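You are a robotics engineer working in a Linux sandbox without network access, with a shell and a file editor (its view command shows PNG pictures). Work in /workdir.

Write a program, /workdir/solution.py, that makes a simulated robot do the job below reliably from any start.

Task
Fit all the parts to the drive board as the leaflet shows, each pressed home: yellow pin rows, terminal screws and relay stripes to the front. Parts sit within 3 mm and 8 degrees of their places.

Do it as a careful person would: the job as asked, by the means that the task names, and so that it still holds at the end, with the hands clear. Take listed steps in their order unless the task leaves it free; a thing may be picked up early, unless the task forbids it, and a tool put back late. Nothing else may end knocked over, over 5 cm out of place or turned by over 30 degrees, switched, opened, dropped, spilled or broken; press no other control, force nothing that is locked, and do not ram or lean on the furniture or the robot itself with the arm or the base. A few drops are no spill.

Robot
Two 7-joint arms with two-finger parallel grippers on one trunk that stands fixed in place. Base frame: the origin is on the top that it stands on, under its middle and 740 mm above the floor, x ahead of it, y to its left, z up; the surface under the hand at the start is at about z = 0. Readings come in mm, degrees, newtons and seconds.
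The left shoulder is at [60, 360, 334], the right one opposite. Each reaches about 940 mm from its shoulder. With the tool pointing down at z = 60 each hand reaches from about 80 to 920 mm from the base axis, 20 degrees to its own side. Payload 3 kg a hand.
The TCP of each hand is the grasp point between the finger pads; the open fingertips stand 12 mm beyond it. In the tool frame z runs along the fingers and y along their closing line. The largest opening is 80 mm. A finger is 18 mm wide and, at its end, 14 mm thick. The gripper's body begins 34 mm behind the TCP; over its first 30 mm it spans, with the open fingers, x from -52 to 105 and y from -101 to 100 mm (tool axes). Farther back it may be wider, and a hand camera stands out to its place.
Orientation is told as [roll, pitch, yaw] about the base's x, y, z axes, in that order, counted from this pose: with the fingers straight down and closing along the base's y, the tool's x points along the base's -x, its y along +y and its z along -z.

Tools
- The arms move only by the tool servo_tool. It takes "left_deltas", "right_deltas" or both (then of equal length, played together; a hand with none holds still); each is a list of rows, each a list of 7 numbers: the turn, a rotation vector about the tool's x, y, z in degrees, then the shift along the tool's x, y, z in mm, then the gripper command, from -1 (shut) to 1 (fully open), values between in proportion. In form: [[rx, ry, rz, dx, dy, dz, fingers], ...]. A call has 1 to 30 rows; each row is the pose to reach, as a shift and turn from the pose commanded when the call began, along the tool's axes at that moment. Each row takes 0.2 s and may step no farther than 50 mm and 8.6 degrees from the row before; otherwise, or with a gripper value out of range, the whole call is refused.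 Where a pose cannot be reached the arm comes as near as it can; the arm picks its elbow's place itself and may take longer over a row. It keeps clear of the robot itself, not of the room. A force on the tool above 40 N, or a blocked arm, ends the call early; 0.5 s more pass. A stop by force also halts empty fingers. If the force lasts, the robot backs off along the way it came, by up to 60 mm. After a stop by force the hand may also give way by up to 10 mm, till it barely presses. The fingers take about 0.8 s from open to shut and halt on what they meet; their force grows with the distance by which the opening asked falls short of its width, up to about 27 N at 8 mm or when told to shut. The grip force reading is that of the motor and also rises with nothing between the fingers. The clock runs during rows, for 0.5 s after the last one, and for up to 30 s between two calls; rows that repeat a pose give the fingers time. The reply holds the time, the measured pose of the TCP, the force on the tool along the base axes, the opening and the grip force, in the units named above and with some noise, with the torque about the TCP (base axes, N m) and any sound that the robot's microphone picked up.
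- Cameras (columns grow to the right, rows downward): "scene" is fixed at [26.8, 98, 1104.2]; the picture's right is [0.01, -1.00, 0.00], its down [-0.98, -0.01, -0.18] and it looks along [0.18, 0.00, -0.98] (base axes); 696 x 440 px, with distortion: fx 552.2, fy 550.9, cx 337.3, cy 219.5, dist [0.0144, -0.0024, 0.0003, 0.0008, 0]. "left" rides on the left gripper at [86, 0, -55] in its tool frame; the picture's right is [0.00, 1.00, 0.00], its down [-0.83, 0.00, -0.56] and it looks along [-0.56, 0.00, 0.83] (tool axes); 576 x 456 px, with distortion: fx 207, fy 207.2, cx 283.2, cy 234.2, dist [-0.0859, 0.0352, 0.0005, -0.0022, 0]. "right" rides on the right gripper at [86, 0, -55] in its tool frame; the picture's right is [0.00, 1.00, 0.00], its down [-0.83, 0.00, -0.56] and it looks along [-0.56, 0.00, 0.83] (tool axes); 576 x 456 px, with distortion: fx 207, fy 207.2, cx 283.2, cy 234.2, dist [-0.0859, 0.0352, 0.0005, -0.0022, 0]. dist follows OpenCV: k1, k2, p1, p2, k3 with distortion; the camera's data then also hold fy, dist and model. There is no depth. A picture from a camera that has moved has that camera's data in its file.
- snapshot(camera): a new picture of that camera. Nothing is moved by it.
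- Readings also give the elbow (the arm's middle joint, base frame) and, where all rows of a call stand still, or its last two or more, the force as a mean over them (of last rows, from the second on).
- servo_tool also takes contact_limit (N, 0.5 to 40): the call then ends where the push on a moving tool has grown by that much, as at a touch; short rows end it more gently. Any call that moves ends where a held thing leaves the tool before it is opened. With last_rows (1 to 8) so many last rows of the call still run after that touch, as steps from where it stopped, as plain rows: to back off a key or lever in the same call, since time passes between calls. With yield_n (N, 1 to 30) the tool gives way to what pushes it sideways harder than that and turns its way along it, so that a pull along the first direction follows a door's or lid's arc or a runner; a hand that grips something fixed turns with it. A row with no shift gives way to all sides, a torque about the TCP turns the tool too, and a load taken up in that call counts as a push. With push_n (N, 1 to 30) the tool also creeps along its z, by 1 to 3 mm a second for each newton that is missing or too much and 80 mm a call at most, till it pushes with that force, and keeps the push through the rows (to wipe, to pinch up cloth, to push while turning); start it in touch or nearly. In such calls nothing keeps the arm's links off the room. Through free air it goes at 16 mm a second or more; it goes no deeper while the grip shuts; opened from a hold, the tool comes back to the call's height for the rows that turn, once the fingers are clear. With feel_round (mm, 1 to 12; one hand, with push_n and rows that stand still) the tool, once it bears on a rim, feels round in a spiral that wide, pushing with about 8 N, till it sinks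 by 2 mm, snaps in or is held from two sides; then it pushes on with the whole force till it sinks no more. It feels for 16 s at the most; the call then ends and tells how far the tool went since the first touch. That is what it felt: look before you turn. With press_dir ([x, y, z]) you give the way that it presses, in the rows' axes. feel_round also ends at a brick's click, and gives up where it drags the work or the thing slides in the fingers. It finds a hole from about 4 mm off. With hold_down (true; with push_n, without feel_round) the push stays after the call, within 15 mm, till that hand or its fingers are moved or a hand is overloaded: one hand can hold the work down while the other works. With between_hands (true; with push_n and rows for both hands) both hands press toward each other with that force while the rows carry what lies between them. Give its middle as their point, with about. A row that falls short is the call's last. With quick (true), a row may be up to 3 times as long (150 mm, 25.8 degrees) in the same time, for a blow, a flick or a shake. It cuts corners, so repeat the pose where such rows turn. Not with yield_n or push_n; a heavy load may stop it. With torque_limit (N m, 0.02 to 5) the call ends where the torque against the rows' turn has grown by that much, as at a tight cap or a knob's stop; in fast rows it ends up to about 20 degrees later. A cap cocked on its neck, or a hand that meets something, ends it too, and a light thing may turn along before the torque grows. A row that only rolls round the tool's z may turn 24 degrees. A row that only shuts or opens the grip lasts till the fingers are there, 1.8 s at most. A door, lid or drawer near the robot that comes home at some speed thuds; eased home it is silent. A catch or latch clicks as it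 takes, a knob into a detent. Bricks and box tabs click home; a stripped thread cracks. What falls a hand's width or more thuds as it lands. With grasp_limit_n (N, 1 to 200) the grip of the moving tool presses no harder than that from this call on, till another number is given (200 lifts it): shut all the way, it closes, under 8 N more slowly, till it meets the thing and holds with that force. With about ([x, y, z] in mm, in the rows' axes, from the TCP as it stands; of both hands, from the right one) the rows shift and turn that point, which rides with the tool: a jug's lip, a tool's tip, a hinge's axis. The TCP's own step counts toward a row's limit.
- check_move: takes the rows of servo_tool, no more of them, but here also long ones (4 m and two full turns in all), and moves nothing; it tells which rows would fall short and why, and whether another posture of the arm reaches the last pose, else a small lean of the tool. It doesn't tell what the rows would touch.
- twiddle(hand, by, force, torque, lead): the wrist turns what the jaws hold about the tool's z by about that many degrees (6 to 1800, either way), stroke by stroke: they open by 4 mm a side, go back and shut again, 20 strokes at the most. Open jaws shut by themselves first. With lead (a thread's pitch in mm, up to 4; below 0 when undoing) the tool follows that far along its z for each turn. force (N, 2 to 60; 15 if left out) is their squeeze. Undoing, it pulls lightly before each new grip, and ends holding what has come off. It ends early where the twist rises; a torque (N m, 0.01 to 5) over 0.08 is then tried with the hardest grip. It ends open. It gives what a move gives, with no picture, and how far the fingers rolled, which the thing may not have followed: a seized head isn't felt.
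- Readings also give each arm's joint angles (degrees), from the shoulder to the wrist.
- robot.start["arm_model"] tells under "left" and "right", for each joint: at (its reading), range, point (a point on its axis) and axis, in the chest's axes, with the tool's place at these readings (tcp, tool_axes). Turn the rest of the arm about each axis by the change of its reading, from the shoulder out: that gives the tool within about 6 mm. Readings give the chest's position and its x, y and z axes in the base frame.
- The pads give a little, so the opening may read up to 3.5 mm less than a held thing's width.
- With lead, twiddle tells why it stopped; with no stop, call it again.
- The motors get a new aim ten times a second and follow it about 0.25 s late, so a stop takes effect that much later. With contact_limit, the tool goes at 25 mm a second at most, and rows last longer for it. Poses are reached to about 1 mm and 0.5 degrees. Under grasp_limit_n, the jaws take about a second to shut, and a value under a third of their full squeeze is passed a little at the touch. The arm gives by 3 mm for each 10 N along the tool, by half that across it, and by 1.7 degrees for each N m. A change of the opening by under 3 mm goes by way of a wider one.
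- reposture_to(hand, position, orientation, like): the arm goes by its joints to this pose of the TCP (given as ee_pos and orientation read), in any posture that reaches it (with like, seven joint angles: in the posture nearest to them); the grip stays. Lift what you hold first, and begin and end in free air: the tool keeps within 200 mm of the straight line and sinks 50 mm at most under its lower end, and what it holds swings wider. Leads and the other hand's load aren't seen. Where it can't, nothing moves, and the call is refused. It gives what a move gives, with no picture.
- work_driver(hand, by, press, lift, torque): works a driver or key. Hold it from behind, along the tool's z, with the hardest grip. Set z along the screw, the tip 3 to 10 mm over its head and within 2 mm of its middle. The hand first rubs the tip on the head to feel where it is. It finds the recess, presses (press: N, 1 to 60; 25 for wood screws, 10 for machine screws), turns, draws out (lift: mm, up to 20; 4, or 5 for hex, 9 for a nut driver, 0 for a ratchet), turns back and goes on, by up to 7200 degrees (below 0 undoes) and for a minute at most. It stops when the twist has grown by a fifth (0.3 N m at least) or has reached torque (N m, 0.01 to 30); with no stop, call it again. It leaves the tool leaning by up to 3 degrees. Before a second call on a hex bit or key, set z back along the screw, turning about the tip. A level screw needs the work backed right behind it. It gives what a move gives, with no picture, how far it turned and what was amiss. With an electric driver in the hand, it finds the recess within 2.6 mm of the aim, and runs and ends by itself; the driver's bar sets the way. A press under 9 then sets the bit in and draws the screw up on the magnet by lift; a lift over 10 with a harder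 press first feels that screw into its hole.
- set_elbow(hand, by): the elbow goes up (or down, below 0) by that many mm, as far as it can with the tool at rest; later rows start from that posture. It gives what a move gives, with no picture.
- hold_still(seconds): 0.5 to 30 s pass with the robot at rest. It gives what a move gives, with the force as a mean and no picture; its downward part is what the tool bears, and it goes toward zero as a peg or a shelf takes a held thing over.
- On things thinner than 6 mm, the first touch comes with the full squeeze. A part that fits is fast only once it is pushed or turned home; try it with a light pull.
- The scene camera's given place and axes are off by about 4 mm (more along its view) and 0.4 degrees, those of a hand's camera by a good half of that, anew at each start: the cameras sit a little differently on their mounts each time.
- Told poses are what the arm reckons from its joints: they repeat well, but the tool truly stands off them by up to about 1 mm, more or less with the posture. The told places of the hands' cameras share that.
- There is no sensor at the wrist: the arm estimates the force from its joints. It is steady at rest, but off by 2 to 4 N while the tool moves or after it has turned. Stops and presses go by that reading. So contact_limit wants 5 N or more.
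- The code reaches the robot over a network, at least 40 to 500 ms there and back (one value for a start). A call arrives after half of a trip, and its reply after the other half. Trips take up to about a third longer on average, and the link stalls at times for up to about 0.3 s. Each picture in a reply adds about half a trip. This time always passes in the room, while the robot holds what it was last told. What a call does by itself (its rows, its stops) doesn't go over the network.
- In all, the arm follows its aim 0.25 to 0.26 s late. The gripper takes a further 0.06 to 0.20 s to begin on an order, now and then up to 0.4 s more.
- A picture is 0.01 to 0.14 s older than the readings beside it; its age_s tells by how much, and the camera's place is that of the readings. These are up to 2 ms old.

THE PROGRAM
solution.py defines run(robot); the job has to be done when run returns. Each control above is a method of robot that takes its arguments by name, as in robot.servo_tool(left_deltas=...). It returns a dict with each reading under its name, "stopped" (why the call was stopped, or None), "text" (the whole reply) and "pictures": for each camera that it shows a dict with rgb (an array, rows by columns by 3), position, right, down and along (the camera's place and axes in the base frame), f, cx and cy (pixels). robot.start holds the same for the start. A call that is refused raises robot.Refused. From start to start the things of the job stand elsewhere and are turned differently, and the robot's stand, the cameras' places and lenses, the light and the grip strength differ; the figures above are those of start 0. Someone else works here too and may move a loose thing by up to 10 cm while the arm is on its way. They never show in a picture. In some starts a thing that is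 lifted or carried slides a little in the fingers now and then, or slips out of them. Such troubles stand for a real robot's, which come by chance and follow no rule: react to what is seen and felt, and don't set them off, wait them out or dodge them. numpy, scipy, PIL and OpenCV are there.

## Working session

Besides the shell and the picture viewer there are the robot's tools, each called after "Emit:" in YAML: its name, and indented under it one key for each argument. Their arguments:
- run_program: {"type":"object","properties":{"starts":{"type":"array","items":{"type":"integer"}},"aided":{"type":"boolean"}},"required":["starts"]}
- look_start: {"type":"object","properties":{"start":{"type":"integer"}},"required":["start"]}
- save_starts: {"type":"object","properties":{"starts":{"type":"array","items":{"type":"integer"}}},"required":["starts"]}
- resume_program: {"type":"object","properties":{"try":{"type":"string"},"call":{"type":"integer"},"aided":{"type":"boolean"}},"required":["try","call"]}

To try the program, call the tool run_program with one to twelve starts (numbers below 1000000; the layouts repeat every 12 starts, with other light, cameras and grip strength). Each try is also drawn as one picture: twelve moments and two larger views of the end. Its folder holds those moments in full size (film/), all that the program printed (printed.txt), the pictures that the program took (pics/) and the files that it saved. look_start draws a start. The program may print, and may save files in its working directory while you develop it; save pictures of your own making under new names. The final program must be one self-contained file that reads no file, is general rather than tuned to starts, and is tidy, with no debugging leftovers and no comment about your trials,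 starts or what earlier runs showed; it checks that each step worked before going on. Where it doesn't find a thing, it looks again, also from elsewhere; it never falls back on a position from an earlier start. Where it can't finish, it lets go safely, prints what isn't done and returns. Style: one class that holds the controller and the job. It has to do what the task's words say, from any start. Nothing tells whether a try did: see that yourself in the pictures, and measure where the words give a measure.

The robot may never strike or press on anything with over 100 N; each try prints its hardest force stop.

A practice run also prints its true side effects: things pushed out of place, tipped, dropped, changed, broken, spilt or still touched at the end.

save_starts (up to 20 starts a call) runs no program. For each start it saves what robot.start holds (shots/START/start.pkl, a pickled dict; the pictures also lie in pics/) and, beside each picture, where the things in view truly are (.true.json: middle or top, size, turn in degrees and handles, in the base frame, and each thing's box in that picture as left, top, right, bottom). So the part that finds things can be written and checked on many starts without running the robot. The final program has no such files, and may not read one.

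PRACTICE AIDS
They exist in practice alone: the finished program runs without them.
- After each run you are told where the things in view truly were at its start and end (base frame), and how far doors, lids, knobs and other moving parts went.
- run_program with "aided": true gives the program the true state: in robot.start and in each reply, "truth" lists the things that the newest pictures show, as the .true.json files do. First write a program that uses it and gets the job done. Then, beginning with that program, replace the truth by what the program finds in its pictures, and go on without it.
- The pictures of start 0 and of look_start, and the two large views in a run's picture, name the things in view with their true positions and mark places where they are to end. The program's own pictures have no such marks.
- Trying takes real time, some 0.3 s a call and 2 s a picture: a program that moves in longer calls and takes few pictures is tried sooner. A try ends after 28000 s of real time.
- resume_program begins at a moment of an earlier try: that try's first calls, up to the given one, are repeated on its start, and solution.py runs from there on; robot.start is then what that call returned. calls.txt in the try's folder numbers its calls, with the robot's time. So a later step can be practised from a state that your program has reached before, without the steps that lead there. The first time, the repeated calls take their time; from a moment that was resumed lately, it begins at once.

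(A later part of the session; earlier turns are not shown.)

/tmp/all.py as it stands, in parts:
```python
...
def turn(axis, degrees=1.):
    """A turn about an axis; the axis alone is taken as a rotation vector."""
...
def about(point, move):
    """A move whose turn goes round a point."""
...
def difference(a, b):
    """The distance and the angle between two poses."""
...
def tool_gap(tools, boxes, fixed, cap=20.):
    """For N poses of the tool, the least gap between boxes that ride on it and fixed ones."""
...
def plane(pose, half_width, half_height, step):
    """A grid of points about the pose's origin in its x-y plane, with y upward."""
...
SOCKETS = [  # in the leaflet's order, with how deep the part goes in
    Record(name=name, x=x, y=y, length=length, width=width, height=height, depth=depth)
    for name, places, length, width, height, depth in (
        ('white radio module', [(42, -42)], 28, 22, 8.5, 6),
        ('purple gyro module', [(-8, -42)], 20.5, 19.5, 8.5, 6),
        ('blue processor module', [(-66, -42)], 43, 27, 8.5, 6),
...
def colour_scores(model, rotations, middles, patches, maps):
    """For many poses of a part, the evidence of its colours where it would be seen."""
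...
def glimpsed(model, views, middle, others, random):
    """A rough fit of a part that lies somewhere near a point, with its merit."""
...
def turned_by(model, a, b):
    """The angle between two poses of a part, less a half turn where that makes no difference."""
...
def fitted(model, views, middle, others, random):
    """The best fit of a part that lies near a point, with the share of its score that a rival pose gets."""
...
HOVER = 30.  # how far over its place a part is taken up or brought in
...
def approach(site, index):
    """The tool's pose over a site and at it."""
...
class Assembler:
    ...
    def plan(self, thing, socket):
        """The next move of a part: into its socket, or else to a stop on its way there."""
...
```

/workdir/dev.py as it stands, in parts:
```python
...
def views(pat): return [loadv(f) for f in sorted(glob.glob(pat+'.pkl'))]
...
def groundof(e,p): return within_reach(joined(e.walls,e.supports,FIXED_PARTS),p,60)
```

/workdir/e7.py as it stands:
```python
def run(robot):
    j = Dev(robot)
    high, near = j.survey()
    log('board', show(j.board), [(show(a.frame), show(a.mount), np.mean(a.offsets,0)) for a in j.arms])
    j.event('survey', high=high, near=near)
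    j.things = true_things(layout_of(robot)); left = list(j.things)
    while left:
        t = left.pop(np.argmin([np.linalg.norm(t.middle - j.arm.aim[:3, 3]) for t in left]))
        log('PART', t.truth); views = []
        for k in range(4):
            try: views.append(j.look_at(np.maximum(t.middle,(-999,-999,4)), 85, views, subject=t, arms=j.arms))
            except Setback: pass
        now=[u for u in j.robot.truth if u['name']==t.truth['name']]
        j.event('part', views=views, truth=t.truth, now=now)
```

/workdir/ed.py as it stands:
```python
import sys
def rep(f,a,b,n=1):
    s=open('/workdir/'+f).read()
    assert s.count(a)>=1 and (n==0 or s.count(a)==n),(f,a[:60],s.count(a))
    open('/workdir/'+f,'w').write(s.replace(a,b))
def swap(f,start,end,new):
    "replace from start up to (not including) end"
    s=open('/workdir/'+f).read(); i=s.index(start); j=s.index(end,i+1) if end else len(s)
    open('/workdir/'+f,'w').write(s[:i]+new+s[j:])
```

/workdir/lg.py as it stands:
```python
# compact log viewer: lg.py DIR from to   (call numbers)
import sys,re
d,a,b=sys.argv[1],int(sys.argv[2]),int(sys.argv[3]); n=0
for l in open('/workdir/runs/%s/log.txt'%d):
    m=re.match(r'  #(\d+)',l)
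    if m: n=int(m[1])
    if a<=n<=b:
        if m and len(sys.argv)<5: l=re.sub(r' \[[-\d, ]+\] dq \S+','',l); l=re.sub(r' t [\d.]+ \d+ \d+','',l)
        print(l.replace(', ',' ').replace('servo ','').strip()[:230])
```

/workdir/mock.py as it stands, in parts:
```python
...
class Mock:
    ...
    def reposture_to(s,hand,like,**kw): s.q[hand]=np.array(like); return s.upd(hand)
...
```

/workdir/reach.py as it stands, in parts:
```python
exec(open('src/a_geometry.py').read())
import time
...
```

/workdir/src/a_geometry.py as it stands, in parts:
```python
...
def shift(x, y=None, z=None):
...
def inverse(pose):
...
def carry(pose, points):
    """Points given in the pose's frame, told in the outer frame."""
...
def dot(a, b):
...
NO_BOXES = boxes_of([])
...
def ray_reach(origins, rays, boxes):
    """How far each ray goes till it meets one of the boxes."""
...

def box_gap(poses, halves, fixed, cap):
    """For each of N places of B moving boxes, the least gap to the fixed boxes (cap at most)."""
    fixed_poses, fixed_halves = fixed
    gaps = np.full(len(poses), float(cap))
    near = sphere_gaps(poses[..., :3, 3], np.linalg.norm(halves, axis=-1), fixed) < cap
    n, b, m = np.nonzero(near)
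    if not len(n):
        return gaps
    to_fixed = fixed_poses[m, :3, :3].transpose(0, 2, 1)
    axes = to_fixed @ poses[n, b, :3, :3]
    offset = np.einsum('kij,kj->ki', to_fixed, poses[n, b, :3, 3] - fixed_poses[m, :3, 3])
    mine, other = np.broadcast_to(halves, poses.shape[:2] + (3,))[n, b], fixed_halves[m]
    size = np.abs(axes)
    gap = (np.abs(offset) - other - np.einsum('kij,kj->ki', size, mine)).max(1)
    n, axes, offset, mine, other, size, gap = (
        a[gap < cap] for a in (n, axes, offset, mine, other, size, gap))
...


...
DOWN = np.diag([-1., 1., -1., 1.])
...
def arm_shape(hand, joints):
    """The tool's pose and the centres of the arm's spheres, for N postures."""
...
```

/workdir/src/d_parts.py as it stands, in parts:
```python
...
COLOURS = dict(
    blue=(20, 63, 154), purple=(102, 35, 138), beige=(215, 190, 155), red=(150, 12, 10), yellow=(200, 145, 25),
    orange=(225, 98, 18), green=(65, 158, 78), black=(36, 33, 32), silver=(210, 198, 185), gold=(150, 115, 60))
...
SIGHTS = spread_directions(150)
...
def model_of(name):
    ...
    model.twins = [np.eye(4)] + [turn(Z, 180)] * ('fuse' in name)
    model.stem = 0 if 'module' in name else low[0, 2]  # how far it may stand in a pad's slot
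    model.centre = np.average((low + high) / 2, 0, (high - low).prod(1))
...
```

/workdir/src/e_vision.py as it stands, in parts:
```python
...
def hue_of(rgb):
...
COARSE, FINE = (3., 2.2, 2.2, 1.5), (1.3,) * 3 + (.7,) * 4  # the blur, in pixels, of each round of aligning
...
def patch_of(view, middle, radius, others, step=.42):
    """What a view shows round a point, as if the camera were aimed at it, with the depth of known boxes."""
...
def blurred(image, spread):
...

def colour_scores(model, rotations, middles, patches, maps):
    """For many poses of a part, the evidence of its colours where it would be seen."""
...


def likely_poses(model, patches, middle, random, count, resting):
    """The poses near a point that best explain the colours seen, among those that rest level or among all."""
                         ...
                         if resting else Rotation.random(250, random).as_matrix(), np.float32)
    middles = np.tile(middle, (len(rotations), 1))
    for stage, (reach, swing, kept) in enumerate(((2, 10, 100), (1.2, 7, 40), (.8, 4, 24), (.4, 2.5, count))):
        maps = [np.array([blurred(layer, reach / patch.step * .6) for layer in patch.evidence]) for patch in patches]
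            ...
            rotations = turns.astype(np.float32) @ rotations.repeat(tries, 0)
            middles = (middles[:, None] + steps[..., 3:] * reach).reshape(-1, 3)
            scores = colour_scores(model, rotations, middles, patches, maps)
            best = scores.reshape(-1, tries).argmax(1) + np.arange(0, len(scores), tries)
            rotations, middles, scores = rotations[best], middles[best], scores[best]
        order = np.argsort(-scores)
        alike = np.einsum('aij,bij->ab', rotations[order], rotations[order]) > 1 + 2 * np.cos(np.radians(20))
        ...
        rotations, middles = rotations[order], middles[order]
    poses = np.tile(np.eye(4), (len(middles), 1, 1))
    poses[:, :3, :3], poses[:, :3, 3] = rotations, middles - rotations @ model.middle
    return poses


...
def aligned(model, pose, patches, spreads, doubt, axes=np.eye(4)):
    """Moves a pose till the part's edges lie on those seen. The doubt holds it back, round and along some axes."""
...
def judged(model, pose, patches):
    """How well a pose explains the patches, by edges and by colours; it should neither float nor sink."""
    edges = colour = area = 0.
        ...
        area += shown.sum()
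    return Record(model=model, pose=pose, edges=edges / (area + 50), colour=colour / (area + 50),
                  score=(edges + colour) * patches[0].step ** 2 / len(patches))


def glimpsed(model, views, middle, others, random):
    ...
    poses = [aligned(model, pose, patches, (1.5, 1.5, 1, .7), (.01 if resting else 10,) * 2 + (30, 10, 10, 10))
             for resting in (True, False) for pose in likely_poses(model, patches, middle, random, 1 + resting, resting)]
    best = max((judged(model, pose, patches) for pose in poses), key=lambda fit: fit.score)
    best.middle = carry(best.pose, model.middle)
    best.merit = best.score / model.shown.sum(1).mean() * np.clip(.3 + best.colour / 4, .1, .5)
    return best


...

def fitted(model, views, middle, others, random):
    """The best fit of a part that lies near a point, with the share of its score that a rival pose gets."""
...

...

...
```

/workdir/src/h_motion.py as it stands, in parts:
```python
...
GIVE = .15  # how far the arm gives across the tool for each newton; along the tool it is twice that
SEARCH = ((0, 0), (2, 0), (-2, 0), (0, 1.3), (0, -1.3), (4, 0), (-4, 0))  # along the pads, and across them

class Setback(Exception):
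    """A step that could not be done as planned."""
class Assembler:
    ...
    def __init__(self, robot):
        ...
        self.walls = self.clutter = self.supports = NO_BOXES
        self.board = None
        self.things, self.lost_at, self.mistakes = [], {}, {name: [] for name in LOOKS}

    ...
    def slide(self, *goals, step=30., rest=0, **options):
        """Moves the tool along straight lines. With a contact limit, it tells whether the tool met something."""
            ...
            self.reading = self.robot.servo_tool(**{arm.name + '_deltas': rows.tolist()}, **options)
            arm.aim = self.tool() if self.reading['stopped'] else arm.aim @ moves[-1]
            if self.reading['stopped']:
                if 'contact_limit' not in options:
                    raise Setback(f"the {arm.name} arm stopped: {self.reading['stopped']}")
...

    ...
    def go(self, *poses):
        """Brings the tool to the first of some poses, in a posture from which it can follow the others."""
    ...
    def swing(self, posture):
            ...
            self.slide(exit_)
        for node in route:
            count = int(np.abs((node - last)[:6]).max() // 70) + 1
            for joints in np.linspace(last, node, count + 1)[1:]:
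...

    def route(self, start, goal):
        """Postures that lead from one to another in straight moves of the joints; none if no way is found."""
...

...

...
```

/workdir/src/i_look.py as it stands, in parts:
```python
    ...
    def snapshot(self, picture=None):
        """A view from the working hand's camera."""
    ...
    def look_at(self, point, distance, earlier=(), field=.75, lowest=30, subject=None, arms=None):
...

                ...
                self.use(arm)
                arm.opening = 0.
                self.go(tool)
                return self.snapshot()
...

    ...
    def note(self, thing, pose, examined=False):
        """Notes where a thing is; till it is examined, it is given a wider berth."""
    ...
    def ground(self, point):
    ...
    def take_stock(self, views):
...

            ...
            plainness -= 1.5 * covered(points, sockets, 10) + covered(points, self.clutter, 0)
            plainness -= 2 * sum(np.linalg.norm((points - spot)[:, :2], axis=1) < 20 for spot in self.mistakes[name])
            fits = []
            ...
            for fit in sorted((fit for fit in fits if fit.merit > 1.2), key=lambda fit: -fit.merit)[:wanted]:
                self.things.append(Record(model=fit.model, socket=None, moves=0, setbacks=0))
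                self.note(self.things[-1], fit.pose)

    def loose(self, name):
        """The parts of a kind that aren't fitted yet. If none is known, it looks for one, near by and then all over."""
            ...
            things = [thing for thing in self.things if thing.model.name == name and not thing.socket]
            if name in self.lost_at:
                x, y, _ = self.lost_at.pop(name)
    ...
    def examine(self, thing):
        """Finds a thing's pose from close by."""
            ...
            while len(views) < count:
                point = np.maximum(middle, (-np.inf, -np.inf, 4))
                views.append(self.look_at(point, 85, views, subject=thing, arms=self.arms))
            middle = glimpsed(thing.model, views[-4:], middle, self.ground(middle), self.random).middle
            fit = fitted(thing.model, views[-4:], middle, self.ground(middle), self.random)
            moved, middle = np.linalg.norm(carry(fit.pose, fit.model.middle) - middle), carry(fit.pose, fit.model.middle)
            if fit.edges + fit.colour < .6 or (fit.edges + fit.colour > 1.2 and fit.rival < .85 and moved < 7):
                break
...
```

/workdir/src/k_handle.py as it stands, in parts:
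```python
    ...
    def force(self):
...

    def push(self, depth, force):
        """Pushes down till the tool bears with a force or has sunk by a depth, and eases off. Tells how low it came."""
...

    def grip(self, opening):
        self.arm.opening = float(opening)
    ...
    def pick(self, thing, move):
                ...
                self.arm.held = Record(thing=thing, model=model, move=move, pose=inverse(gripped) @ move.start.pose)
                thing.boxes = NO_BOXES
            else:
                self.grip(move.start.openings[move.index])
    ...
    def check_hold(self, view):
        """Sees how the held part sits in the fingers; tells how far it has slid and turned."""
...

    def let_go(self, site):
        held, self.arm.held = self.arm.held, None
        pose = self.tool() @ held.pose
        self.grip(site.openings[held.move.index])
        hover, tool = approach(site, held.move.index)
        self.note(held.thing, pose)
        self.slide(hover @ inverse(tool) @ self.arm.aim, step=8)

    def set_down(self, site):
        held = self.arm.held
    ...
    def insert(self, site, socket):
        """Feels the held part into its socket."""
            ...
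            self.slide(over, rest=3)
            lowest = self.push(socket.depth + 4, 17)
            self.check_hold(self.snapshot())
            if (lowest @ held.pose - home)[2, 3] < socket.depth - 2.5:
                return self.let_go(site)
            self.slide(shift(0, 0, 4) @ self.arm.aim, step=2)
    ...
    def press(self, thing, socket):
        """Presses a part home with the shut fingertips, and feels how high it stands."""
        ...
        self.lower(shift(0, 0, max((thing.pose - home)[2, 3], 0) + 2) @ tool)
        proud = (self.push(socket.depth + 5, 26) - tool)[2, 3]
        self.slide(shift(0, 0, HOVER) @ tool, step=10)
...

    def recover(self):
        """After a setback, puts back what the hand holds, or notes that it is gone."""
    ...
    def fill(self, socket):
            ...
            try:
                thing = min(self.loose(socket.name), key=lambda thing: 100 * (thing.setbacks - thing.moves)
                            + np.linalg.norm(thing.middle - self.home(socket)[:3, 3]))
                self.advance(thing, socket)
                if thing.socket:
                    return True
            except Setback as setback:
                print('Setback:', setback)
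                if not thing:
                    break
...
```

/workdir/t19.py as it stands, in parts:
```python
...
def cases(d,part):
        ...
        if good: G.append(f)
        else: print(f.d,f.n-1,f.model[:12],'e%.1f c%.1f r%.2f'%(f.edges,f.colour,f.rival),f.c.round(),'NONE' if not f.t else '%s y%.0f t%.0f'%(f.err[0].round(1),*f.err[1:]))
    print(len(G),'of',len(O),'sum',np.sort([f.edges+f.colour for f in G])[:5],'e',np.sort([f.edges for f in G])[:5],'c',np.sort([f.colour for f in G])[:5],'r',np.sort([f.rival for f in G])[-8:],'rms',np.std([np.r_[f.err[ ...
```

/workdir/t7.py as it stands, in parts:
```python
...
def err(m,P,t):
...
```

```bash
cd /workdir && cat > a.py <<'EOF'
from ed import *
f='src/a_geometry.py'
rep(f,'''def box_gap(poses''','''def ground_under(points, boxes):
    """The height of what lies under some points, which may be a little way into it."""
    return points[..., 2] + 6 - ray_reach(points + 6 * Z, 0 * points - Z, boxes)


def box_gap(poses''')
f='src/h_motion.py'
rep(f,"SEARCH = ((0, 0), (2, 0), (-2, 0), (0, 1.3), (0, -1.3), (4, 0), (-4, 0))","SEARCH = ((0, 0), (1.5, 0), (-1.5, 0), (0, 1.2), (0, -1.2), (3, 0), (-3, 0))")
rep(f,"        self.board = None\n","        self.board, self.last_sound = None, ''\n")
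rep(f,'''else arm.aim @ moves[-1]
''','''else arm.aim @ moves[-1]
            self.last_sound = self.reading.get('heard') or self.last_sound
''')
swap(f,"        for node in route:\n","    def route(",'''        for start, node in zip([last, *route], route):
            steps = np.linspace(start, node, int(np.abs((node - start)[:6]).max() // 50) + 2)
            for step in zip(steps, steps[1:]):
                self.reposture(*step)
        return bool(route)

    def reposture(self, start, goal, splits=2):
        """Moves the arm by its joints; a move that is refused is tried again in two halves."""
        arm = self.arm
        pose = arm_shape(arm.name, goal)[0][0] @ DOWN
        angles = Rotation.from_matrix(pose[:3, :3]).as_euler('xyz', degrees=True)
        try:
            self.reading = self.robot.reposture_to(hand=arm.name, position=pose[:3, 3].tolist(),
                                                   orientation=angles.tolist(), like=goal.tolist())
        except self.robot.Refused as refusal:
            if not splits:
                raise Setback(f'the {arm.name} arm did not move: {refusal}') from None
            self.reposture(start, (start + goal) / 2, splits - 1)
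            return self.reposture((start + goal) / 2, goal, splits - 1)
        arm.aim = self.tool() if self.reading['stopped'] else arm.frame @ pose @ DOWN
        if self.reading['stopped']:
            raise Setback(f"the {arm.name} arm stopped: {self.reading['stopped']}")

''')
f='src/k_handle.py'
swap(f,"    def push(","    def grip(",'''    def snapped(self):
        return self.last_sound.endswith('snap')

    def push(self, depth):
        """Pushes down by small steps till a part snaps home, the tool has sunk by a depth, or it is stuck.

        Then it eases off, and tells how low the tool came.
        """
        idle, load, heights = self.force(), np.zeros(3), 2 * [self.tool()[2, 3]]
        give = GIVE * (1 + self.arm.aim[2, 2] ** 2)
        while not self.snapped() and heights[0] - heights[-1] < depth and len(heights) < 25:
            step = shift(*GIVE * load[:2] / 2, -give * np.clip(13 - load[2], 5, 10))
            stopped = self.slide(step @ self.arm.aim, step=.8, rest=2, contact_limit=20)
            load = self.force() - idle
            heights.append(self.tool()[2, 3])
            if stopped or load[2] > (18 if heights[-3] - heights[-1] < .8 else 26):
                break
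        lowest = self.tool()
        self.slide(shift(0, 0, give * max(load[2] - 1, 0)) @ self.arm.aim, step=2)
        return lowest

''')
swap(f,"    def let_go(","    def set_down(",'''    def let_go(self, site):
        held, self.arm.held = self.arm.held, None
        self.note(held.thing, site.pose if self.snapped() else self.tool() @ held.pose)
        self.grip(site.openings[held.move.index])
        held.thing.snapped = self.snapped()
        hover, tool = approach(site, held.move.index)
        self.slide(hover @ inverse(tool) @ self.arm.aim, step=8)

''')
rep(f,"                thing.boxes = NO_BOXES\n","                thing.boxes, self.last_sound = NO_BOXES, ''\n")
rep(f,'''            lowest = self.push(socket.depth + 4, 17)
            self.check_hold(self.snapshot())
            if (lowest @ held.pose - home)[2, 3] < socket.depth - 2.5:
''','''            lowest = self.push(socket.depth + 4)
            if not self.snapped():
                self.check_hold(self.snapshot())
            if self.snapped() or (lowest @ held.pose - home)[2, 3] < socket.depth - 2.2:
''')
rep(f,'''        arm.opening = 0.
        self.go(shift(0, 0, HOVER) @ tool, tool)''','''        arm.opening, self.last_sound = 0., ''
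        self.go(shift(0, 0, HOVER) @ tool, tool)''')
swap(f,"        proud = (self.push","    def recover(",'''        proud = (self.push(socket.depth + 5) - tool)[2, 3]
        thing.snapped = self.snapped() or proud < 0
        self.note(thing, home if thing.snapped else thing.pose)
        self.slide(shift(0, 0, HOVER) @ tool, step=10)
        if not thing.snapped:
            raise Setback(f'the {model.name} does not go home')

    # ------------------------------------------------------------ the job

    def sits_in(self, thing, socket, height=None):
        """Whether a part stands the right way round in a socket, no higher over its home than a height."""
        home = self.home(socket)
        x, y, z = carry(inverse(home), thing.middle) - thing.model.middle
        return np.hypot(x, y) < 2.5 and z < (height or socket.depth - 1) and turned_by(thing.model, thing.pose, home) < 10

    def advance(self, thing, socket):
        """Takes a part one step toward its home in a socket; tells whether it is seen to be there."""
        if not thing.examined:
            self.examine(thing)
        if thing.snapped and self.sits_in(thing, socket, 2):
            return True
        for other in self.things:
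            if not other.examined and np.linalg.norm(other.middle - thing.middle) < 35 + other.model.radius:
                with contextlib.suppress(Setback):
                    self.examine(other)
        if self.sits_in(thing, socket) and thing.presses < 2:
            thing.presses += 1
            self.press(thing, socket)
        else:
            move = self.plan(thing, socket)
            self.pick(thing, move)
            thing.moves, thing.presses = thing.moves + 1, 0
            if move.goal.in_socket:
                self.insert(move.goal, socket)
            else:
                self.set_down(move.goal)
        return False

''')
rep(f,'''self.loose(socket.name)''','self.loose(socket)')
rep(f,'''                self.advance(thing, socket)
                if thing.socket:
                    return True
''','''                if self.advance(thing, socket):
                    self.note(thing, self.home(socket), examined=True)
                    return True
''')
rep(f,'''            except Setback as setback:
                print('Setback:', setback)
''','''            except Setback:
''')
f='src/i_look.py'
rep(f,"Record(model=fit.model, socket=None, moves=0, setbacks=0)","Record(model=fit.model, snapped=False, moves=0, presses=0, setbacks=0)")
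swap(f,"    def loose(","            if name in self.lost_at",'''    def loose(self, socket):
        """The parts that are free for a socket. If none is known, it looks for one, near by and then all over."""
        name, others = socket.name, [other for other in SOCKETS if other.name == socket.name and other is not socket]
        for number in range(3):
            things = [thing for thing in self.things
                      if thing.model.name == name and not any(self.sits_in(thing, other) for other in others)]
''')
rep(f,"point = np.maximum(middle, (-np.inf, -np.inf, 4))","point = np.r_[middle[:2], max(middle[2], ground_under(middle, self.ground(middle)) + 4, 4)]")
rep(f,'''            fit = fitted(thing.model, views[-4:], middle, self.ground(middle), self.random)
''','''            fit = fitted(thing.model, views[-4:], middle, self.ground(middle), self.random, [thing.pose][:thing.moves])
''')
EOF
python3 a.py; cat t7.py | head -30
```

```text
from dev import *
from multiprocessing import Pool
def cases(d):
    for e in events(d,'part'):
        t=e.truth
        if len(e.views)<2 or not any(np.abs(np.subtract(u['centre'],t['centre'])).max()<2.5 for u in e.now): continue
        e.truth=min(e.now,key=lambda u:np.abs(np.subtract(u['centre'],t['centre'])).max()); yield e
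def near(B,p,r): 
    k=sphere_gaps(np.array(p,float),0,B)<r; return B[0][k],B[1][k]
def err(m,P,t):
    y,tl=yt(P); per=180 if 'fuse' in m.name else 360
    return carry(P,m.middle)-t['centre'],(y-t['yaw']+per/2)%per-per/2,tl-t['tilt']
def room(d):
    w=WALL[startno(d)%12]; return boxes_of([(-900,1500,-1500,w-15,-200,0),(-900,1500,w+4,1500,-200,2000)])
def job(d):
    R=np.random.default_rng(0); out=[]
    for i,e in enumerate(cases(d)):
        t=e.truth; m=model_of(t['name']); c=np.array(t['centre'])+R.normal(size=3)*1.5; t0=time.time()
        B=near(joined(room(d),e.supports),c,60)
        f=fitted(m,e.views[:3],c,B,R)
        out.append((startno(d),i,t,[(f.pose,f.score,f.edges,f.colour,f.rival)],time.time()-t0))
    return out
if __name__=='__main__':
    O=sum(Pool(2).map(job,rundirs(15)),[]); pickle.dump(O,open('fits.pkl','wb'))
    bad=0
    for s,i,t,F,dt in O:
        m=model_of(t['name']); E=[err(m,f[0],t) for f in F]; ok=[np.abs(e[0]).max()<2 and abs(e[1])<5 and abs(e[2])<7 for e in E]
        if not ok[0]: bad+=1; print(s,i,t['name'][:12],t['centre'],t['tilt'],E[0][0].round(1),'y%.0f t%.0f'%E[0][1:],['%.0f%s'%(f[1],'*'*int(o)) for f,o in zip(F,ok)])
    print(len(O),bad,np.mean([o[-1] for o in O]))
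```

```bash
cd /workdir && cat > a.py <<'EOF'
from ed import *
f='src/d_parts.py'
rep(f,"model.stem = 0 if 'module' in name else low[0, 2]  # how far it may stand in a pad's slot","model.stem = low[low[:, 2] > 0, 2].min()  # how far it may stand in a socket or in a pad's slot")
f='src/e_vision.py'
rep(f,"def likely_poses(model, patches, middle, random, count, resting):","""def allowed_sinking(model, uprightness, ground):
    \"\"\"How far a part may stand in ground of some height: pads and sockets take its stem.\"\"\"
    return model.stem * (uprightness > .9) * (ground > 10)


def likely_poses(model, patches, middle, others, random, count, resting):""")
rep(f,'''            middles = (middles[:, None] + steps[..., 3:] * reach).reshape(-1, 3)
''','''            middles = (middles[:, None] + steps[..., 3:] * reach).reshape(-1, 3)
            ground = np.maximum(ground_under(middles, others), 0) if resting else -20
            floor = ground - 1.5 - allowed_sinking(model, rotations[:, 2, 2], ground)
            middles[:, 2] = np.maximum(middles[:, 2], floor - (rotations[:, 2] @ hull).min(1))
''')
rep(f,'''    middles = np.tile(middle, (len(rotations), 1))
''','''    middles, hull = np.tile(middle, (len(rotations), 1)), (model.corners.reshape(-1, 3) - model.middle).T
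''')
rep(f,'''             for resting in (True, False) for pose in likely_poses(model, patches, middle, random, 1 + resting, resting)]''','''             for resting in (True, False)
             for pose in likely_poses(model, patches, middle, others, random, 1 + resting, resting)]''')
swap(f,"def fitted(",None,'''def fitted(model, views, middle, others, random, expected=()):
    """The best fit of a part that lies near a point, with the share of its score that a rival pose gets.

    Poses that rest level or are expected are favoured; those that float or sink are not.
    """
    patches = [patch_of(view, middle, model.radius + 8, others) for view in views]

    def fit_from(pose, resting, spreads):
        pose = aligned(model, pose, patches, spreads, (.01 if resting else 30,) * 2 + (30, 10, 10, 10))
        fit = judged(model, pose, patches)
        gap, ground = tool_gap(pose[None], model.blocks, others)[0], ground_under(fit.middle, others)
        fit.amiss = max(gap - 2, -gap - 2 - allowed_sinking(model, pose[2, 2], ground), 0)
        fit.resting = bool(resting and carry(pose, model.corners)[..., 2].min() < ground + 2)
        foreseen = any(np.less(difference(pose, other), (3, 15)).all() for other in expected)
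        fit.score += abs(fit.score) * (.12 * fit.resting + .15 * foreseen - .05 * fit.amiss)
        return fit

    fits = [fit_from(pose, resting, COARSE) for count, resting in ((10, True), (4, False))
            for pose in likely_poses(model, patches, middle, others, random, count, resting)]
    fits += [fit_from(pose, pose[2, 2] > .999, FINE) for pose in expected]
    fits.sort(key=lambda fit: -fit.score)
    fits = [fit_from(fit.pose, fit.resting, FINE) for fit in fits[:3]]
    best = max(fits, key=lambda fit: fit.score)
    fits += [fit_from(best.pose @ about(model.middle, turn(Z, 180)), best.resting, FINE), fit_from(best.pose, False, FINE)]
    best = max(fits, key=lambda fit: fit.score)
    rivals = [fit.score for fit in fits if turned_by(model, fit.pose, best.pose) > 35]
    best.rival = max(rivals, default=0) / max(best.score, 1)
    return best
''')
rep(f,'''    """How well a pose explains the patches, by edges and by colours; it should neither float nor sink."""''','''    """How well a pose explains the patches, by edges and by colours."""''')
rep(f,'''    return Record(model=model, pose=pose, edges=edges / (area + 50), colour=colour / (area + 50),
                  score=''','''    return Record(model=model, pose=pose, middle=carry(pose, model.middle), edges=edges / (area + 50),
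                  colour=colour / (area + 50), score=''')
rep(f,"    best.middle = carry(best.pose, model.middle)\n","")
rep('src/i_look.py',"moved, middle = np.linalg.norm(carry(fit.pose, fit.model.middle) - middle), carry(fit.pose, fit.model.middle)","moved, middle = np.linalg.norm(fit.middle - middle), fit.middle")
rep('t19.py',"'e%.1f c%.1f r%.2f'%(f.edges,f.colour,f.rival)","'e%.1f c%.1f r%.2f a%.1f'%(f.edges,f.colour,f.rival,f.amiss)")
EOF
python3 a.py; grep -n "^PAD_HEIGHT\|^def find_walls" -A14 src/f_room.py | head -50; time python3 t19.py relay 15 16
```

```text
8:PAD_HEIGHT = 14.5
9-WALL_GAP = 15.
10-
11-
12-def table_cells(height, step=MAP_STEP):
13-    """A level grid of points over all that the arms can reach."""
14-    return plane(shift(400, 100, height), 520, 900, step)
15-
16-
17-def disc(width, step=MAP_STEP):
18-    return cv2.getStructuringElement(cv2.MORPH_ELLIPSE, (int(width / step) | 1,) * 2)
19-
20-
21-def opened(mask, width, step=MAP_STEP):
22-    """The mask without what is narrower than a width."""
--
96:def find_walls(views):
97-    """The table, and walls just beyond its far edge and its ends."""
98-    cells = table_cells(0)
99-    table = opened(share(views, table_pictures(views), cells) > .5, 30)
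100-    xs, ys = cells[0, table.sum(0) * MAP_STEP > 50, 0], cells[table.sum(1) * MAP_STEP > 100, 0, 1]
101-    far, left, right = xs.max(initial=650) + 8, ys.max(initial=520), ys.min(initial=-760) - 18
102-    cells = plane(shift(350, left + 4, 0), 200, 14, .5)
103-    blue = np.median(share(views, [tints(view)[0] for view in views], cells), 1)
104-    left = cells[ndimage.gaussian_filter1d(blue, 3, order=1).argmax(), 0, 1] + 1.3
105-    return boxes_of([(-900, 1500, -1500, left, -200, 0), (far, 1500, -1500, 1500, 0, 2000),
106-                     (-900, 1500, left + WALL_GAP, 1500, -200, 2000), (-900, 1500, -1500, right, 0, 2000)])
107-
108-
109-def find_board(views):
110-    """The rough pose of the one green face of the board's size, or None."""
016_start1 937 black relay e1.0 c1.0 r0.77 a0.0 [389.   6.  24.] [-0.7 -1.1  0.1] y8 t2
016_start1 941 black relay e0.2 c0.5 r0.97 a0.0 [388.   3.  22.] [-2.1 -3.5 -2. ] y9 t180
016_start1 1230 black relay e1.2 c0.1 r0.53 a15.8 [ 324. -175.   -5.] NONE
016_start1 1236 black relay e0.7 c0.5 r0.42 a7.1 [ 310. -180.    0.] NONE
016_start1 1254 black relay e0.4 c-0.4 r-10.17 a15.5 [203. -34.  -3.] NONE
016_start1 1263 black relay e0.4 c-0.2 r-0.21 a19.4 [208. -24.  -3.] NONE
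016_start1 1273 black relay e0.6 c0.6 r0.71 a16.9 [204. -35.  -5.] NONE
016_start1 1293 black relay e0.4 c0.9 r0.87 a0.0 [390.   8.  25.] [0.1 0.7 1.5] y6 t180
016_start1 1305 black relay e0.2 c1.0 r0.99 a0.0 [385.   3.  18.] [-5.3 -4.5 -5.6] y-155 t90
016_start1 1313 black relay e0.7 c0.7 r0.97 a0.0 [388.   5.  25.] [-1.9 -2.   0.9] y160 t180
016_start1 1317 black relay e0.7 c0.8 r0.90 a0.0 [390.   6.  24.] [-0.4 -1.1  0. ] y-1 t180
016_start1 1343 black relay e0.7 c0.9 r0.76 a0.0 [326.  93.  47.] [-0.8 -2.6 -0.7] y0 t-9
016_start0 2468 black relay e0.5 c0.7 r0.72 a3.3 [260. 272.  12.] NONE
016_start0 2475 black relay e0.3 c0.9 r0.90 a2.7 [269. 271.  13.] NONE
015_start73 202 black relay e0.1 c0.7 r0.98 a3.1 [369.  -2.  12.] NONE
41 of 56 sum [1.55 1.62 1.68 1.78 1.87] e [0.84 0.89 0.96 0.97 0.98] c [0.33 0.34 0.37 0.47 0.49] r [0.83 0.83 0.84 0.85 0.85 0.86 0.86 0.88] rms [0.52 0.4  0.35 0.74]
real	2m1.364s
user	3m37.079s
sys	0m8.399s
```

```bash
cd /workdir && cat sf.py; python3 sf.py 016_start1 937 941 1293 1317
```

```text
# show fits: sf.py DIR n n n
from dev import *
d='/workdir/runs/'+sys.argv[1]; fat=fatten(d); ims=[]
for e in loadall(d+'/events.pk'):
    if str(e.n-1) in sys.argv[2:] and e.kind in('fit','again'):
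        e=fat(e); m=e.model; c=carry(e.fit.pose,m.middle)
        for v in (e.views if e.kind=='fit' else [e.view]):
            p=patch_of(v,c,m.radius+12,groundof(e,c)); ims+=[cv2.resize(p.rgb,(160,160),interpolation=cv2.INTER_CUBIC),overlay(m,e.fit.pose,p,n=160)]
save('a',grid(ims,8))
```

View /workdir/v/a.png

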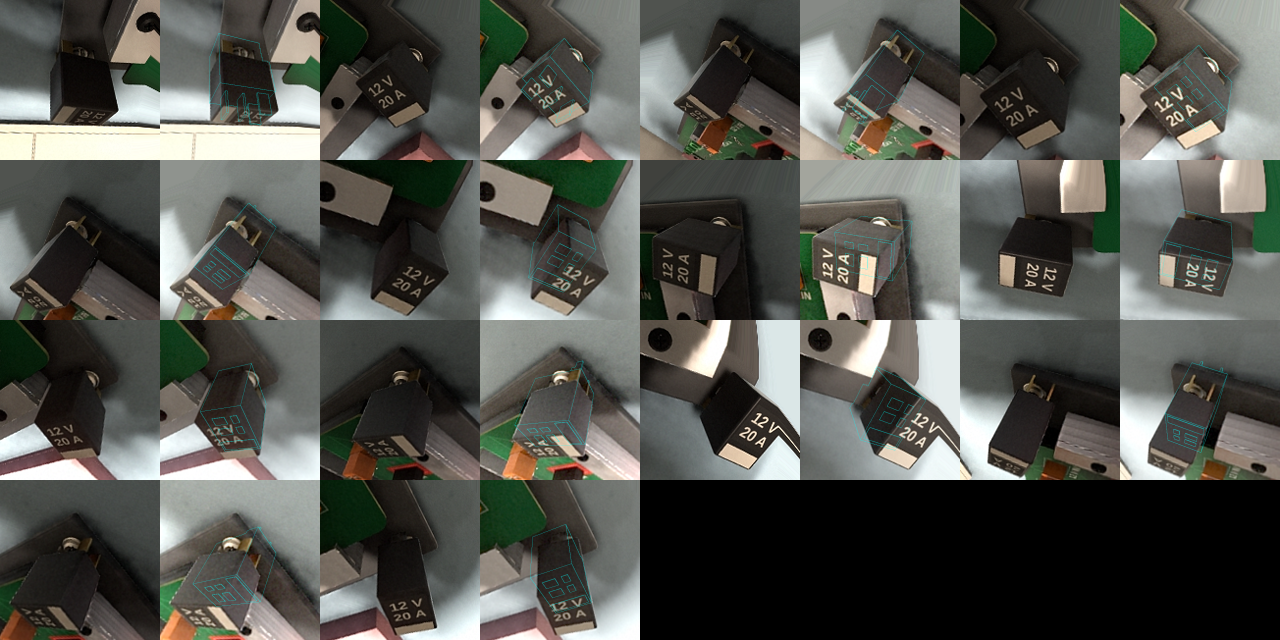

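```bash
cd /workdir && cat > a.py <<'EOF'
from t19 import *
d='/workdir/runs/016_start1'; R=np.random.default_rng(0)
for e in cases(d,'relay'):
    if e.n-1 not in (937,941,1293,1305,1313,1317): continue
    t=min((t for t in e.truth if t['name']==e.model.name),key=lambda t:np.linalg.norm(e.middle-t['centre']))
    m=e.model; P=shift(np.array(t['centre'],float))@turn(Z,t['yaw'])@shift(-m.middle); c=np.array(t['centre'],float); B=groundof(e,c)
    g=glimpsed(m,e.views,e.middle,B,R)
    pt=[patch_of(v,g.middle,m.radius+8,B) for v in e.views]
    f=judged(m,aligned(m,P,pt,FINE,(.01,.01,30,10,10,10)),pt); print(e.n-1,t['centre'],t['yaw'],t['tilt'],'glimpse',g.middle.round(),'TRUE %.0f e%.2f c%.2f'%(f.score,f.edges,f.colour),err(m,f.pose,t))
    maps=[p.evidence for p in pt]
    cs=lambda P: colour_scores(m,P[None,:3,:3].astype(np.float32),carry(P,m.middle)[None],pt,maps)[0]
    print('   cs true %.0f'%cs(f.pose),end=': ')
    for P in likely_poses(m,pt,g.middle,B,R,10,True):
        er=err(m,P,t); f=judged(m,aligned(m,P,pt,COARSE,(.01,.01,30,10,10,10)),pt); print('[%.0f d%.0f y%.0f t%.0f>%.0f]'%(cs(P),np.linalg.norm(er[0]),er[1],er[2],f.score),end=' ')
    print()
EOF
python3 a.py
```

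```text
937 [390.0, 7.0, 24.0] -13.0 0 glimpse [393.   8.  17.] TRUE 2070 e1.29 c1.00 (array([-0.01, -0.42, -0.  ]), -0.5192793749268958, 0.0005420400374559102)
   cs true 362: [792 d10 y54 t90>787] [738 d7 y-144 t90>689] [744 d10 y-143 t90>723] [732 d3 y53 t180>876] [723 d8 y27 t90>786] [726 d14 y21 t90>645] [710 d3 y25 t180>855] [695 d1 y-143 t180>876] [693 d7 y112 t90>744] [696 d2 y36 t0>1152] 
941 [390.0, 7.0, 24.0] -13.0 0 glimpse [392.   5.   9.] TRUE 1665 e1.06 c0.67 (array([ 0.06, -0.46, -0.  ]), -0.8121900199415393, 0.00028111980184946007)
   cs true 237: [507 d13 y31 t90>529] [483 d13 y-175 t90>515] [476 d9 y9 t90>547] [464 d13 y49 t90>502] [464 d4 y176 t180>517] [458 d12 y95 t90>513] [460 d10 y-155 t90>435] [459 d12 y97 t90>556] [446 d9 y-175 t90>602] [446 d3 y7 t180>577] 
1293 [390.0, 7.0, 24.0] -13.0 0 glimpse [392.  11.  17.] TRUE 2095 e1.06 c1.13 (array([ 0.1 , -0.46, -0.2 ]), -0.754392365623545, 0.00025388104625328784)
   cs true 747: [920 d10 y61 t90>1093] [893 d12 y-23 t90>941] [888 d10 y-120 t90>1006] [857 d11 y95 t90>912] [853 d12 y87 t90>848] [865 d12 y-34 t90>896] [848 d11 y-11 t90>909] [837 d11 y32 t90>977] [845 d8 y-126 t90>955] [830 d12 y127 t90>827] 
1305 [390.0, 7.0, 24.0] -13.0 0 glimpse [382.   4.  14.] TRUE 2056 e1.39 c0.81 (array([-0.1 , -0.41,  0.02]), -1.3367840002561877, 0.0005569026163934624)
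   cs true 399: [740 d11 y50 t90>914] [695 d10 y-153 t90>903] [700 d12 y-28 t90>711] [687 d13 y14 t90>806] [671 d15 y77 t90>856] [669 d11 y-2 t90>795] [674 d15 y170 t90>715] [653 d12 y73 t90>914] [661 d9 y-49 t90>776] [654 d14 y68 t90>793] 
1313 [390.0, 7.0, 24.0] -13.0 0 glimpse [390.   5.  28.] TRUE 1924 e1.81 c1.07 (array([-0.31, -0.69, -0.07]), -0.708721365593135, 8.756488319639e-05)
   cs true 452: [636 d2 y-11 t0>1923] [642 d8 y-144 t90>725] [638 d3 y12 t180>834] [644 d6 y16 t90>725] [624 d3 y160 t180>944] [611 d3 y-13 t180>1008] [607 d11 y57 t90>734] [610 d7 y-177 t90>838] [599 d3 y10 t0>1574] [604 d7 y156 t90>830] 
1317 [390.0, 7.0, 24.0] -13.0 0 glimpse [390.   4.  12.] TRUE 2057 e1.45 c0.94 (array([-0.18, -0.54, -0.01]), -0.9135821682508265, 0.00022635792040179734)
   cs true 401: [645 d9 y15 t90>819] [617 d12 y2 t90>705] [608 d12 y1 t90>682] [595 d13 y85 t90>707] [595 d8 y-175 t90>845] [578 d5 y14 t180>906] [572 d13 y94 t90>637] [569 d4 y-12 t180>895] [554 d4 y164 t180>843] [550 d12 y-92 t90>615] 
```

```bash
cd /workdir && cat > a.py <<'EOF'
from ed import *
f='src/e_vision.py'
swap(f,"def colour_scores(","def allowed_sinking(",'''def spots_seen(model, rotations, middles, patch):
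    """For many poses of a part: the pixel of each of its spots, the area that it shows, and whether it is unhidden."""
    axes, away = patch.pose[:3, :3].astype(np.float32), (middles - patch.pose[:3, 3]).astype(np.float32)
    local = (axes.T @ rotations) @ (model.spots - model.middle).T + (away @ axes)[..., None]
    scale = np.float32(patch.focal) / local[:, 2]
    column, row = (np.clip(local[:, i] * scale + (patch.half + .5), 0, 2 * patch.half).astype(int) for i in (0, 1))
    pixel = row * len(patch.depth) + column
    sight = (np.einsum('nij,ni->nj', rotations, away) @ SIGHTS.T).argmin(1)
    return pixel, model.shown[sight], local[:, 2] < patch.depth.take(pixel) + 2


def colour_scores(model, rotations, middles, patches, maps):
    """For many poses of a part, the evidence of its colours where it would be seen."""
    scores = 0.
    for patch, evidence in zip(patches, maps):
        pixel, area, unhidden = spots_seen(model, rotations, middles, patch)
        scores = scores + dot(area, np.where(unhidden, evidence.take(model.spot_colours * patch.depth.size + pixel), -.7))
    return scores / len(patches)


''')
rep(f,'''    poses = np.tile(np.eye(4), (len(middles), 1, 1))
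    poses[:, :3, :3], poses[:, :3, 3] = rotations, middles - rotations @ model.middle
    return poses
''','''    return rotations, middles


def standing_poses(model, patches, middle, others, count):
    """The upright poses near a point in which the part's light and dark spots best match those seen."""
    places = plane(shift(middle), 12, 12, 1.7).reshape(-1, 3) * (1, 1, 0)
    grounds = np.unique(np.maximum(ground_under(places + middle * Z, others), 0).round())
    heights = np.unique([grounds, grounds - allowed_sinking(model, 1, grounds)]) + model.middle[2]
    middles = (places + heights[:, None, None] * Z).reshape(-1, 3)
    own, lights = hue_of(list(COLOURS.values()))[2][model.spot_colours], [hue_of(patch.rgb)[2] for patch in patches]
    found = []
    for yaw in range(0, 360, 15):
        rotations, scores = np.tile(np.float32(turn(Z, yaw)[:3, :3]), (len(middles), 1, 1)), 0.
        for patch, light in zip(patches, lights):
            pixel, area, _ = spots_seen(model, rotations, middles, patch)
            a, b = (values - (dot(area, values) / area.sum(1))[:, None]
                    for values in (own, blurred(light, .8 / patch.step).take(pixel)))
            scores = scores + dot(area, a * b) / np.sqrt(dot(area, a * a) * dot(area, b * b + .01) + 1)
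        found.append((-scores.max(), yaw, rotations[0], middles[scores.argmax()]))
    return [np.array(column) for column in zip(*sorted(found)[:count])][2:]


def first_guesses(model, patches, middle, others, random, count):
    """Poses to begin a fit from, each with whether it rests level. A black part is also told by its print."""
    found = [(likely_poses(model, patches, middle, others, random, count, True), True),
             (likely_poses(model, patches, middle, others, random, round(.4 * count), False), False)]
    if model.name.startswith('black'):
        found.append((standing_poses(model, patches, middle, others, round(.3 * count)), True))
    for (rotations, middles), resting in found:
        for rotation, place in zip(rotations, middles):
            pose = shift(place - rotation @ model.middle)
            pose[:3, :3] = rotation
            yield pose, resting
''')
rep(f,'''             for resting in (True, False)
             for pose in likely_poses(model, patches, middle, others, random, 1 + resting, resting)]''','''             for pose, resting in first_guesses(model, patches, middle, others, random, 2)]''')
rep(f,'''    fits = [fit_from(pose, resting, COARSE) for count, resting in ((10, True), (4, False))
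            for pose in likely_poses(model, patches, middle, others, random, count, resting)]''','''    fits = [fit_from(*guess, COARSE) for guess in first_guesses(model, patches, middle, others, random, 10)]''')
EOF
python3 a.py; sed -n 87,89p src/a_geometry.py; time python3 t19.py relay 15 16
```

```text
def dot(a, b):
    return (a * b).sum(-1)

016_start1 1230 black relay e0.4 c-0.8 r-116.97 a19.7 [ 318. -180.    0.] NONE
016_start1 1236 black relay e0.5 c0.1 r0.35 a14.0 [ 311. -187.   -1.] NONE
016_start1 1254 black relay e0.5 c-0.4 r-0.96 a20.6 [203. -26.  -2.] NONE
016_start1 1263 black relay e0.4 c-0.3 r-0.01 a18.6 [205. -30.  -5.] NONE
016_start1 1273 black relay e1.1 c1.0 r0.92 a14.1 [205. -37.  -5.] NONE
016_start0 2468 black relay e0.4 c0.7 r1.00 a3.4 [261. 272.  12.] NONE
016_start0 2475 black relay e0.3 c1.0 r0.96 a3.2 [270. 271.  12.] NONE
015_start73 202 black relay e0.1 c0.7 r0.98 a3.1 [369.  -2.  12.] NONE
48 of 56 sum [1.64 1.68 1.69 1.75 1.86] e [0.88 0.92 0.96 0.97 0.97] c [0.33 0.34 0.37 0.48 0.49] r [0.82 0.82 0.83 0.83 0.85 0.86 0.86 0.88] rms [0.49 0.42 0.35 0.73]
real	2m6.719s
user	4m3.530s
sys	0m3.687s
```

```bash
cd /workdir && cat > a.py <<'EOF'
from ed import *
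f='src/i_look.py'
swap(f,"            if fit.edges + fit.colour < .6 or (","            self.mistakes",'''            quality = (fit.edges + fit.colour) * (1 if fit.edges > .6 and fit.amiss < 3 else .4)
            if quality < .3 or (quality > 1.2 and fit.rival < .87 and moved < 7):
                break
        if quality < 1:
''')
EOF
python3 a.py
cat > t20.py <<'EOF'
# why does go() fail: t20.py DIR n  (replans the 'plan' event at n and traces go)
from dev import *
from t17 import state
import mock
EOF
cat mock.py; python3 lg.py 016_start0 311 316 | cut -c1-230;  python3 lg.py 016_start0 914 917 | cut -c1-230; python3 lg.py 016_start0 968 984 | cut -c1-230 | uniq | head -30
```

```text
import sys,os
os.makedirs('/tmp/mock',exist_ok=True)
from dev import start
src=open('/workdir/solution.py').read(); os.chdir('/tmp/mock'); exec(compile(src,'/workdir/solution.py','exec'))
class Mock:
    class Refused(Exception): pass
    def __init__(s,n):
        s.start=start(n); s.r=dict(s.start); s.q={h:np.array(s.r[h+'_joint angles']) for h in HANDS}; s.r['stopped']=None; s.r.pop('arm_model')
    def upd(s,h):
        T=arm_shape(h,s.q[h])[0][0]; s.r=dict(s.r,pictures={}); s.r[h+'_joint angles']=s.q[h].tolist(); s.r[h+'_ee_pos']=T[:3,3].round(1).tolist(); s.r[h+'_orientation']=Rotation.from_matrix((T@DOWN)[:3,:3]).as_euler('xyz',degrees=True).round(1).tolist(); return s.r
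    def servo_tool(s,**kw):
        h='left' if 'left_deltas' in kw else 'right'; rows=np.array(kw[h+'_deltas']); T=arm_shape(h,s.q[h])[0][0]
        s.q[h]=followed(h,s.q[h][None],np.array([T@nudge(r) for r in rows]))[0][0,-1]; s.r[h+'_grip_width']=(rows[-1,6]+1)*40; return s.upd(h)
    def reposture_to(s,hand,like,**kw): s.q[hand]=np.array(like); return s.upd(hand)
    def snapshot(s,camera):
        C=arm_shape(camera,s.q[camera])[0][0]@CAMERA
        return dict(pictures={camera:dict(s.start['pictures'][camera],position=C[:3,3],right=C[:3,0],down=C[:3,1],along=C[:3,2])})
if __name__=='__main__':
    _w=[550,550,550,550,800,650,750,700,750,650,650,650][int(sys.argv[1])%12]; find_walls=lambda v:boxes_of([(-900,1500,-1500,1500,-200,0),(730-50*(_w in(700,800)),1500,-1500,1500,0,2000),(-900,1500,_w,1500,0,2000)])
    run(Mock(int(sys.argv[1]))); print(open('log.txt').read())
#311 repos l 0 [378.8 479.1 142.6] [-22.9 -34.9 97.8] F [-0.2 -0.1 1.3] w 0.0 20.9
#312 l 3 [414.2 515.6 70.6] [-23.0 -34.9 97.9] F [-1.8 -0.4 1.4] w 0.0 21.6
#314 l 2 [372.1 517.5 73.1] [-23.1 -34.9 97.8] F [-0.8 0.4 0.5] w 0.0 21.6
FIT purple gyro module e0.9 c1.0 r0.71 rest [416.2 501.2   5.6] [82.3  0. ] TRUE [417.0 501.0 5.0] 83.0 0
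PLAN left y c4.9 w1.9 width 17.8 G [-1.5  0.  19.7] [-10 1.1 s26]>[-10 0.8 s90] SOCKET
SETBACK the left arm finds no way there
#316 l 2 [429.7 509.2 70.5] [-22.8 -34.8 97.9] F [-1.0 -0.5 1.4] w 0.0 21.0
#914 l 2 [378.9 406.5 67.0] [-2.8 -5.6 -137.1] F [-2.8 -0.7 1.3] w 0.0 20.3
#916 l 3 [363.0 440.9 58.0] [-16.1 -10.9 -140.7] F [-4.3 -0.4 0.5] w 0.0 21.3
FIT red driver module e1.3 c0.9 r0.17 rest [441.4 452.3  11.5] [-8.3  0. ] TRUE [442.0 452.0 11.0] -8.0 0
PLAN left x c10.7 w1.7 width 9.0 G [-2.   6.  26.5] [-0 0.9 s8]>[-0 0.0 s10] skew15 @[ 600 -136    0] t0
SETBACK the left arm finds no way there
PRESS
#968 repos r 0 [390.0 361.4 256.3] [-12.2 -4.7 170.3] F [0.2 1.2 2.2] w 0.0 21.2
#969 repos r 0 [553.8 -173.0 523.5] [-0.4 5.8 40.3] F [1.0 0.5 -0.5] w 0.0 20.9
#970 repos r 0 [478.1 -359.6 663.1] [0.3 -0.2 0.1] F [2.0 0.9 -0.7] w 0.0 20.9
#971 l 28 [439.7 454.6 373.1] [0.0 4.9 97.2] F [1.1 2.5 -5.7] w 38.9 0.0
#972 l 11 [439.6 454.6 54.6] [0.0 4.9 97.2] F [0.7 3.0 -5.6] w 38.9 0.0
AGAIN  d [-0.8  0.3 -0.1] r [ 0.  -0.  -0.3] e1.1 c0.8 [441.3 452.4  10.4] [-7.4  0. ] TRUE [442.0 452.0 11.0] -8.0 0
#974 l 11 [439.0 454.6 25.0] [0.0 4.9 97.2] F [0.4 -0.5 0.6] w 38.9 0.1
LOWERED 0.6
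#975 l 1 [439.0 454.5 24.5] [0.0 4.9 97.2] F [0.2 -0.1 0.4] w 8.4 26.7
#976 l 6 [438.9 454.8 54.6] [0.0 4.9 97.2] F [0.2 -1.5 -2.1] w 8.4 26.9
SETBACK the left arm finds no way there
#977 l 4 [439.1 454.8 54.6] [0.0 4.9 97.2] F [1.2 -1.1 -2.1] w 8.4 27.2
#978 l 1 [439.1 454.8 54.6] [0.0 4.9 97.2] F [1.1 -1.5 -2.2] w 8.4 27.2
AGAIN held d [0.3 0.  0.4] r [-0.   2.4  0. ] e1.2 c-0.0 [441.4 451.8  40.2] [7.2 2.4] TRUE [442.0 451.0 42.0] 6.0 0
#980 l 11 [439.0 455.1 25.4] [0.0 4.9 97.2] F [-0.7 1.1 1.1] w 8.4 27.0
LOWERED 0.6
#981 l 1 [439.0 455.1 25.4] [0.0 4.9 97.2] F [-0.8 1.2 1.0] w 39.4 0.1
#982 l 4 [438.8 454.8 54.6] [0.0 4.9 97.2] F [-1.2 0.3 2.2] w 39.4 0.0
SETBACK the left arm finds no way there
SETBACK the left arm finds no way to its parking place
SETBACK the left arm finds no way there
SETBACK the left arm finds no way to its parking place
SETBACK no camera can get a view
SETBACK the left arm finds no way there
#983 l 7 [434.1 491.1 51.8] [-18.9 -17.5 97.6] F [-0.4 0.0 2.1] w 0.0 19.8
SETBACK the left arm finds no way there
```

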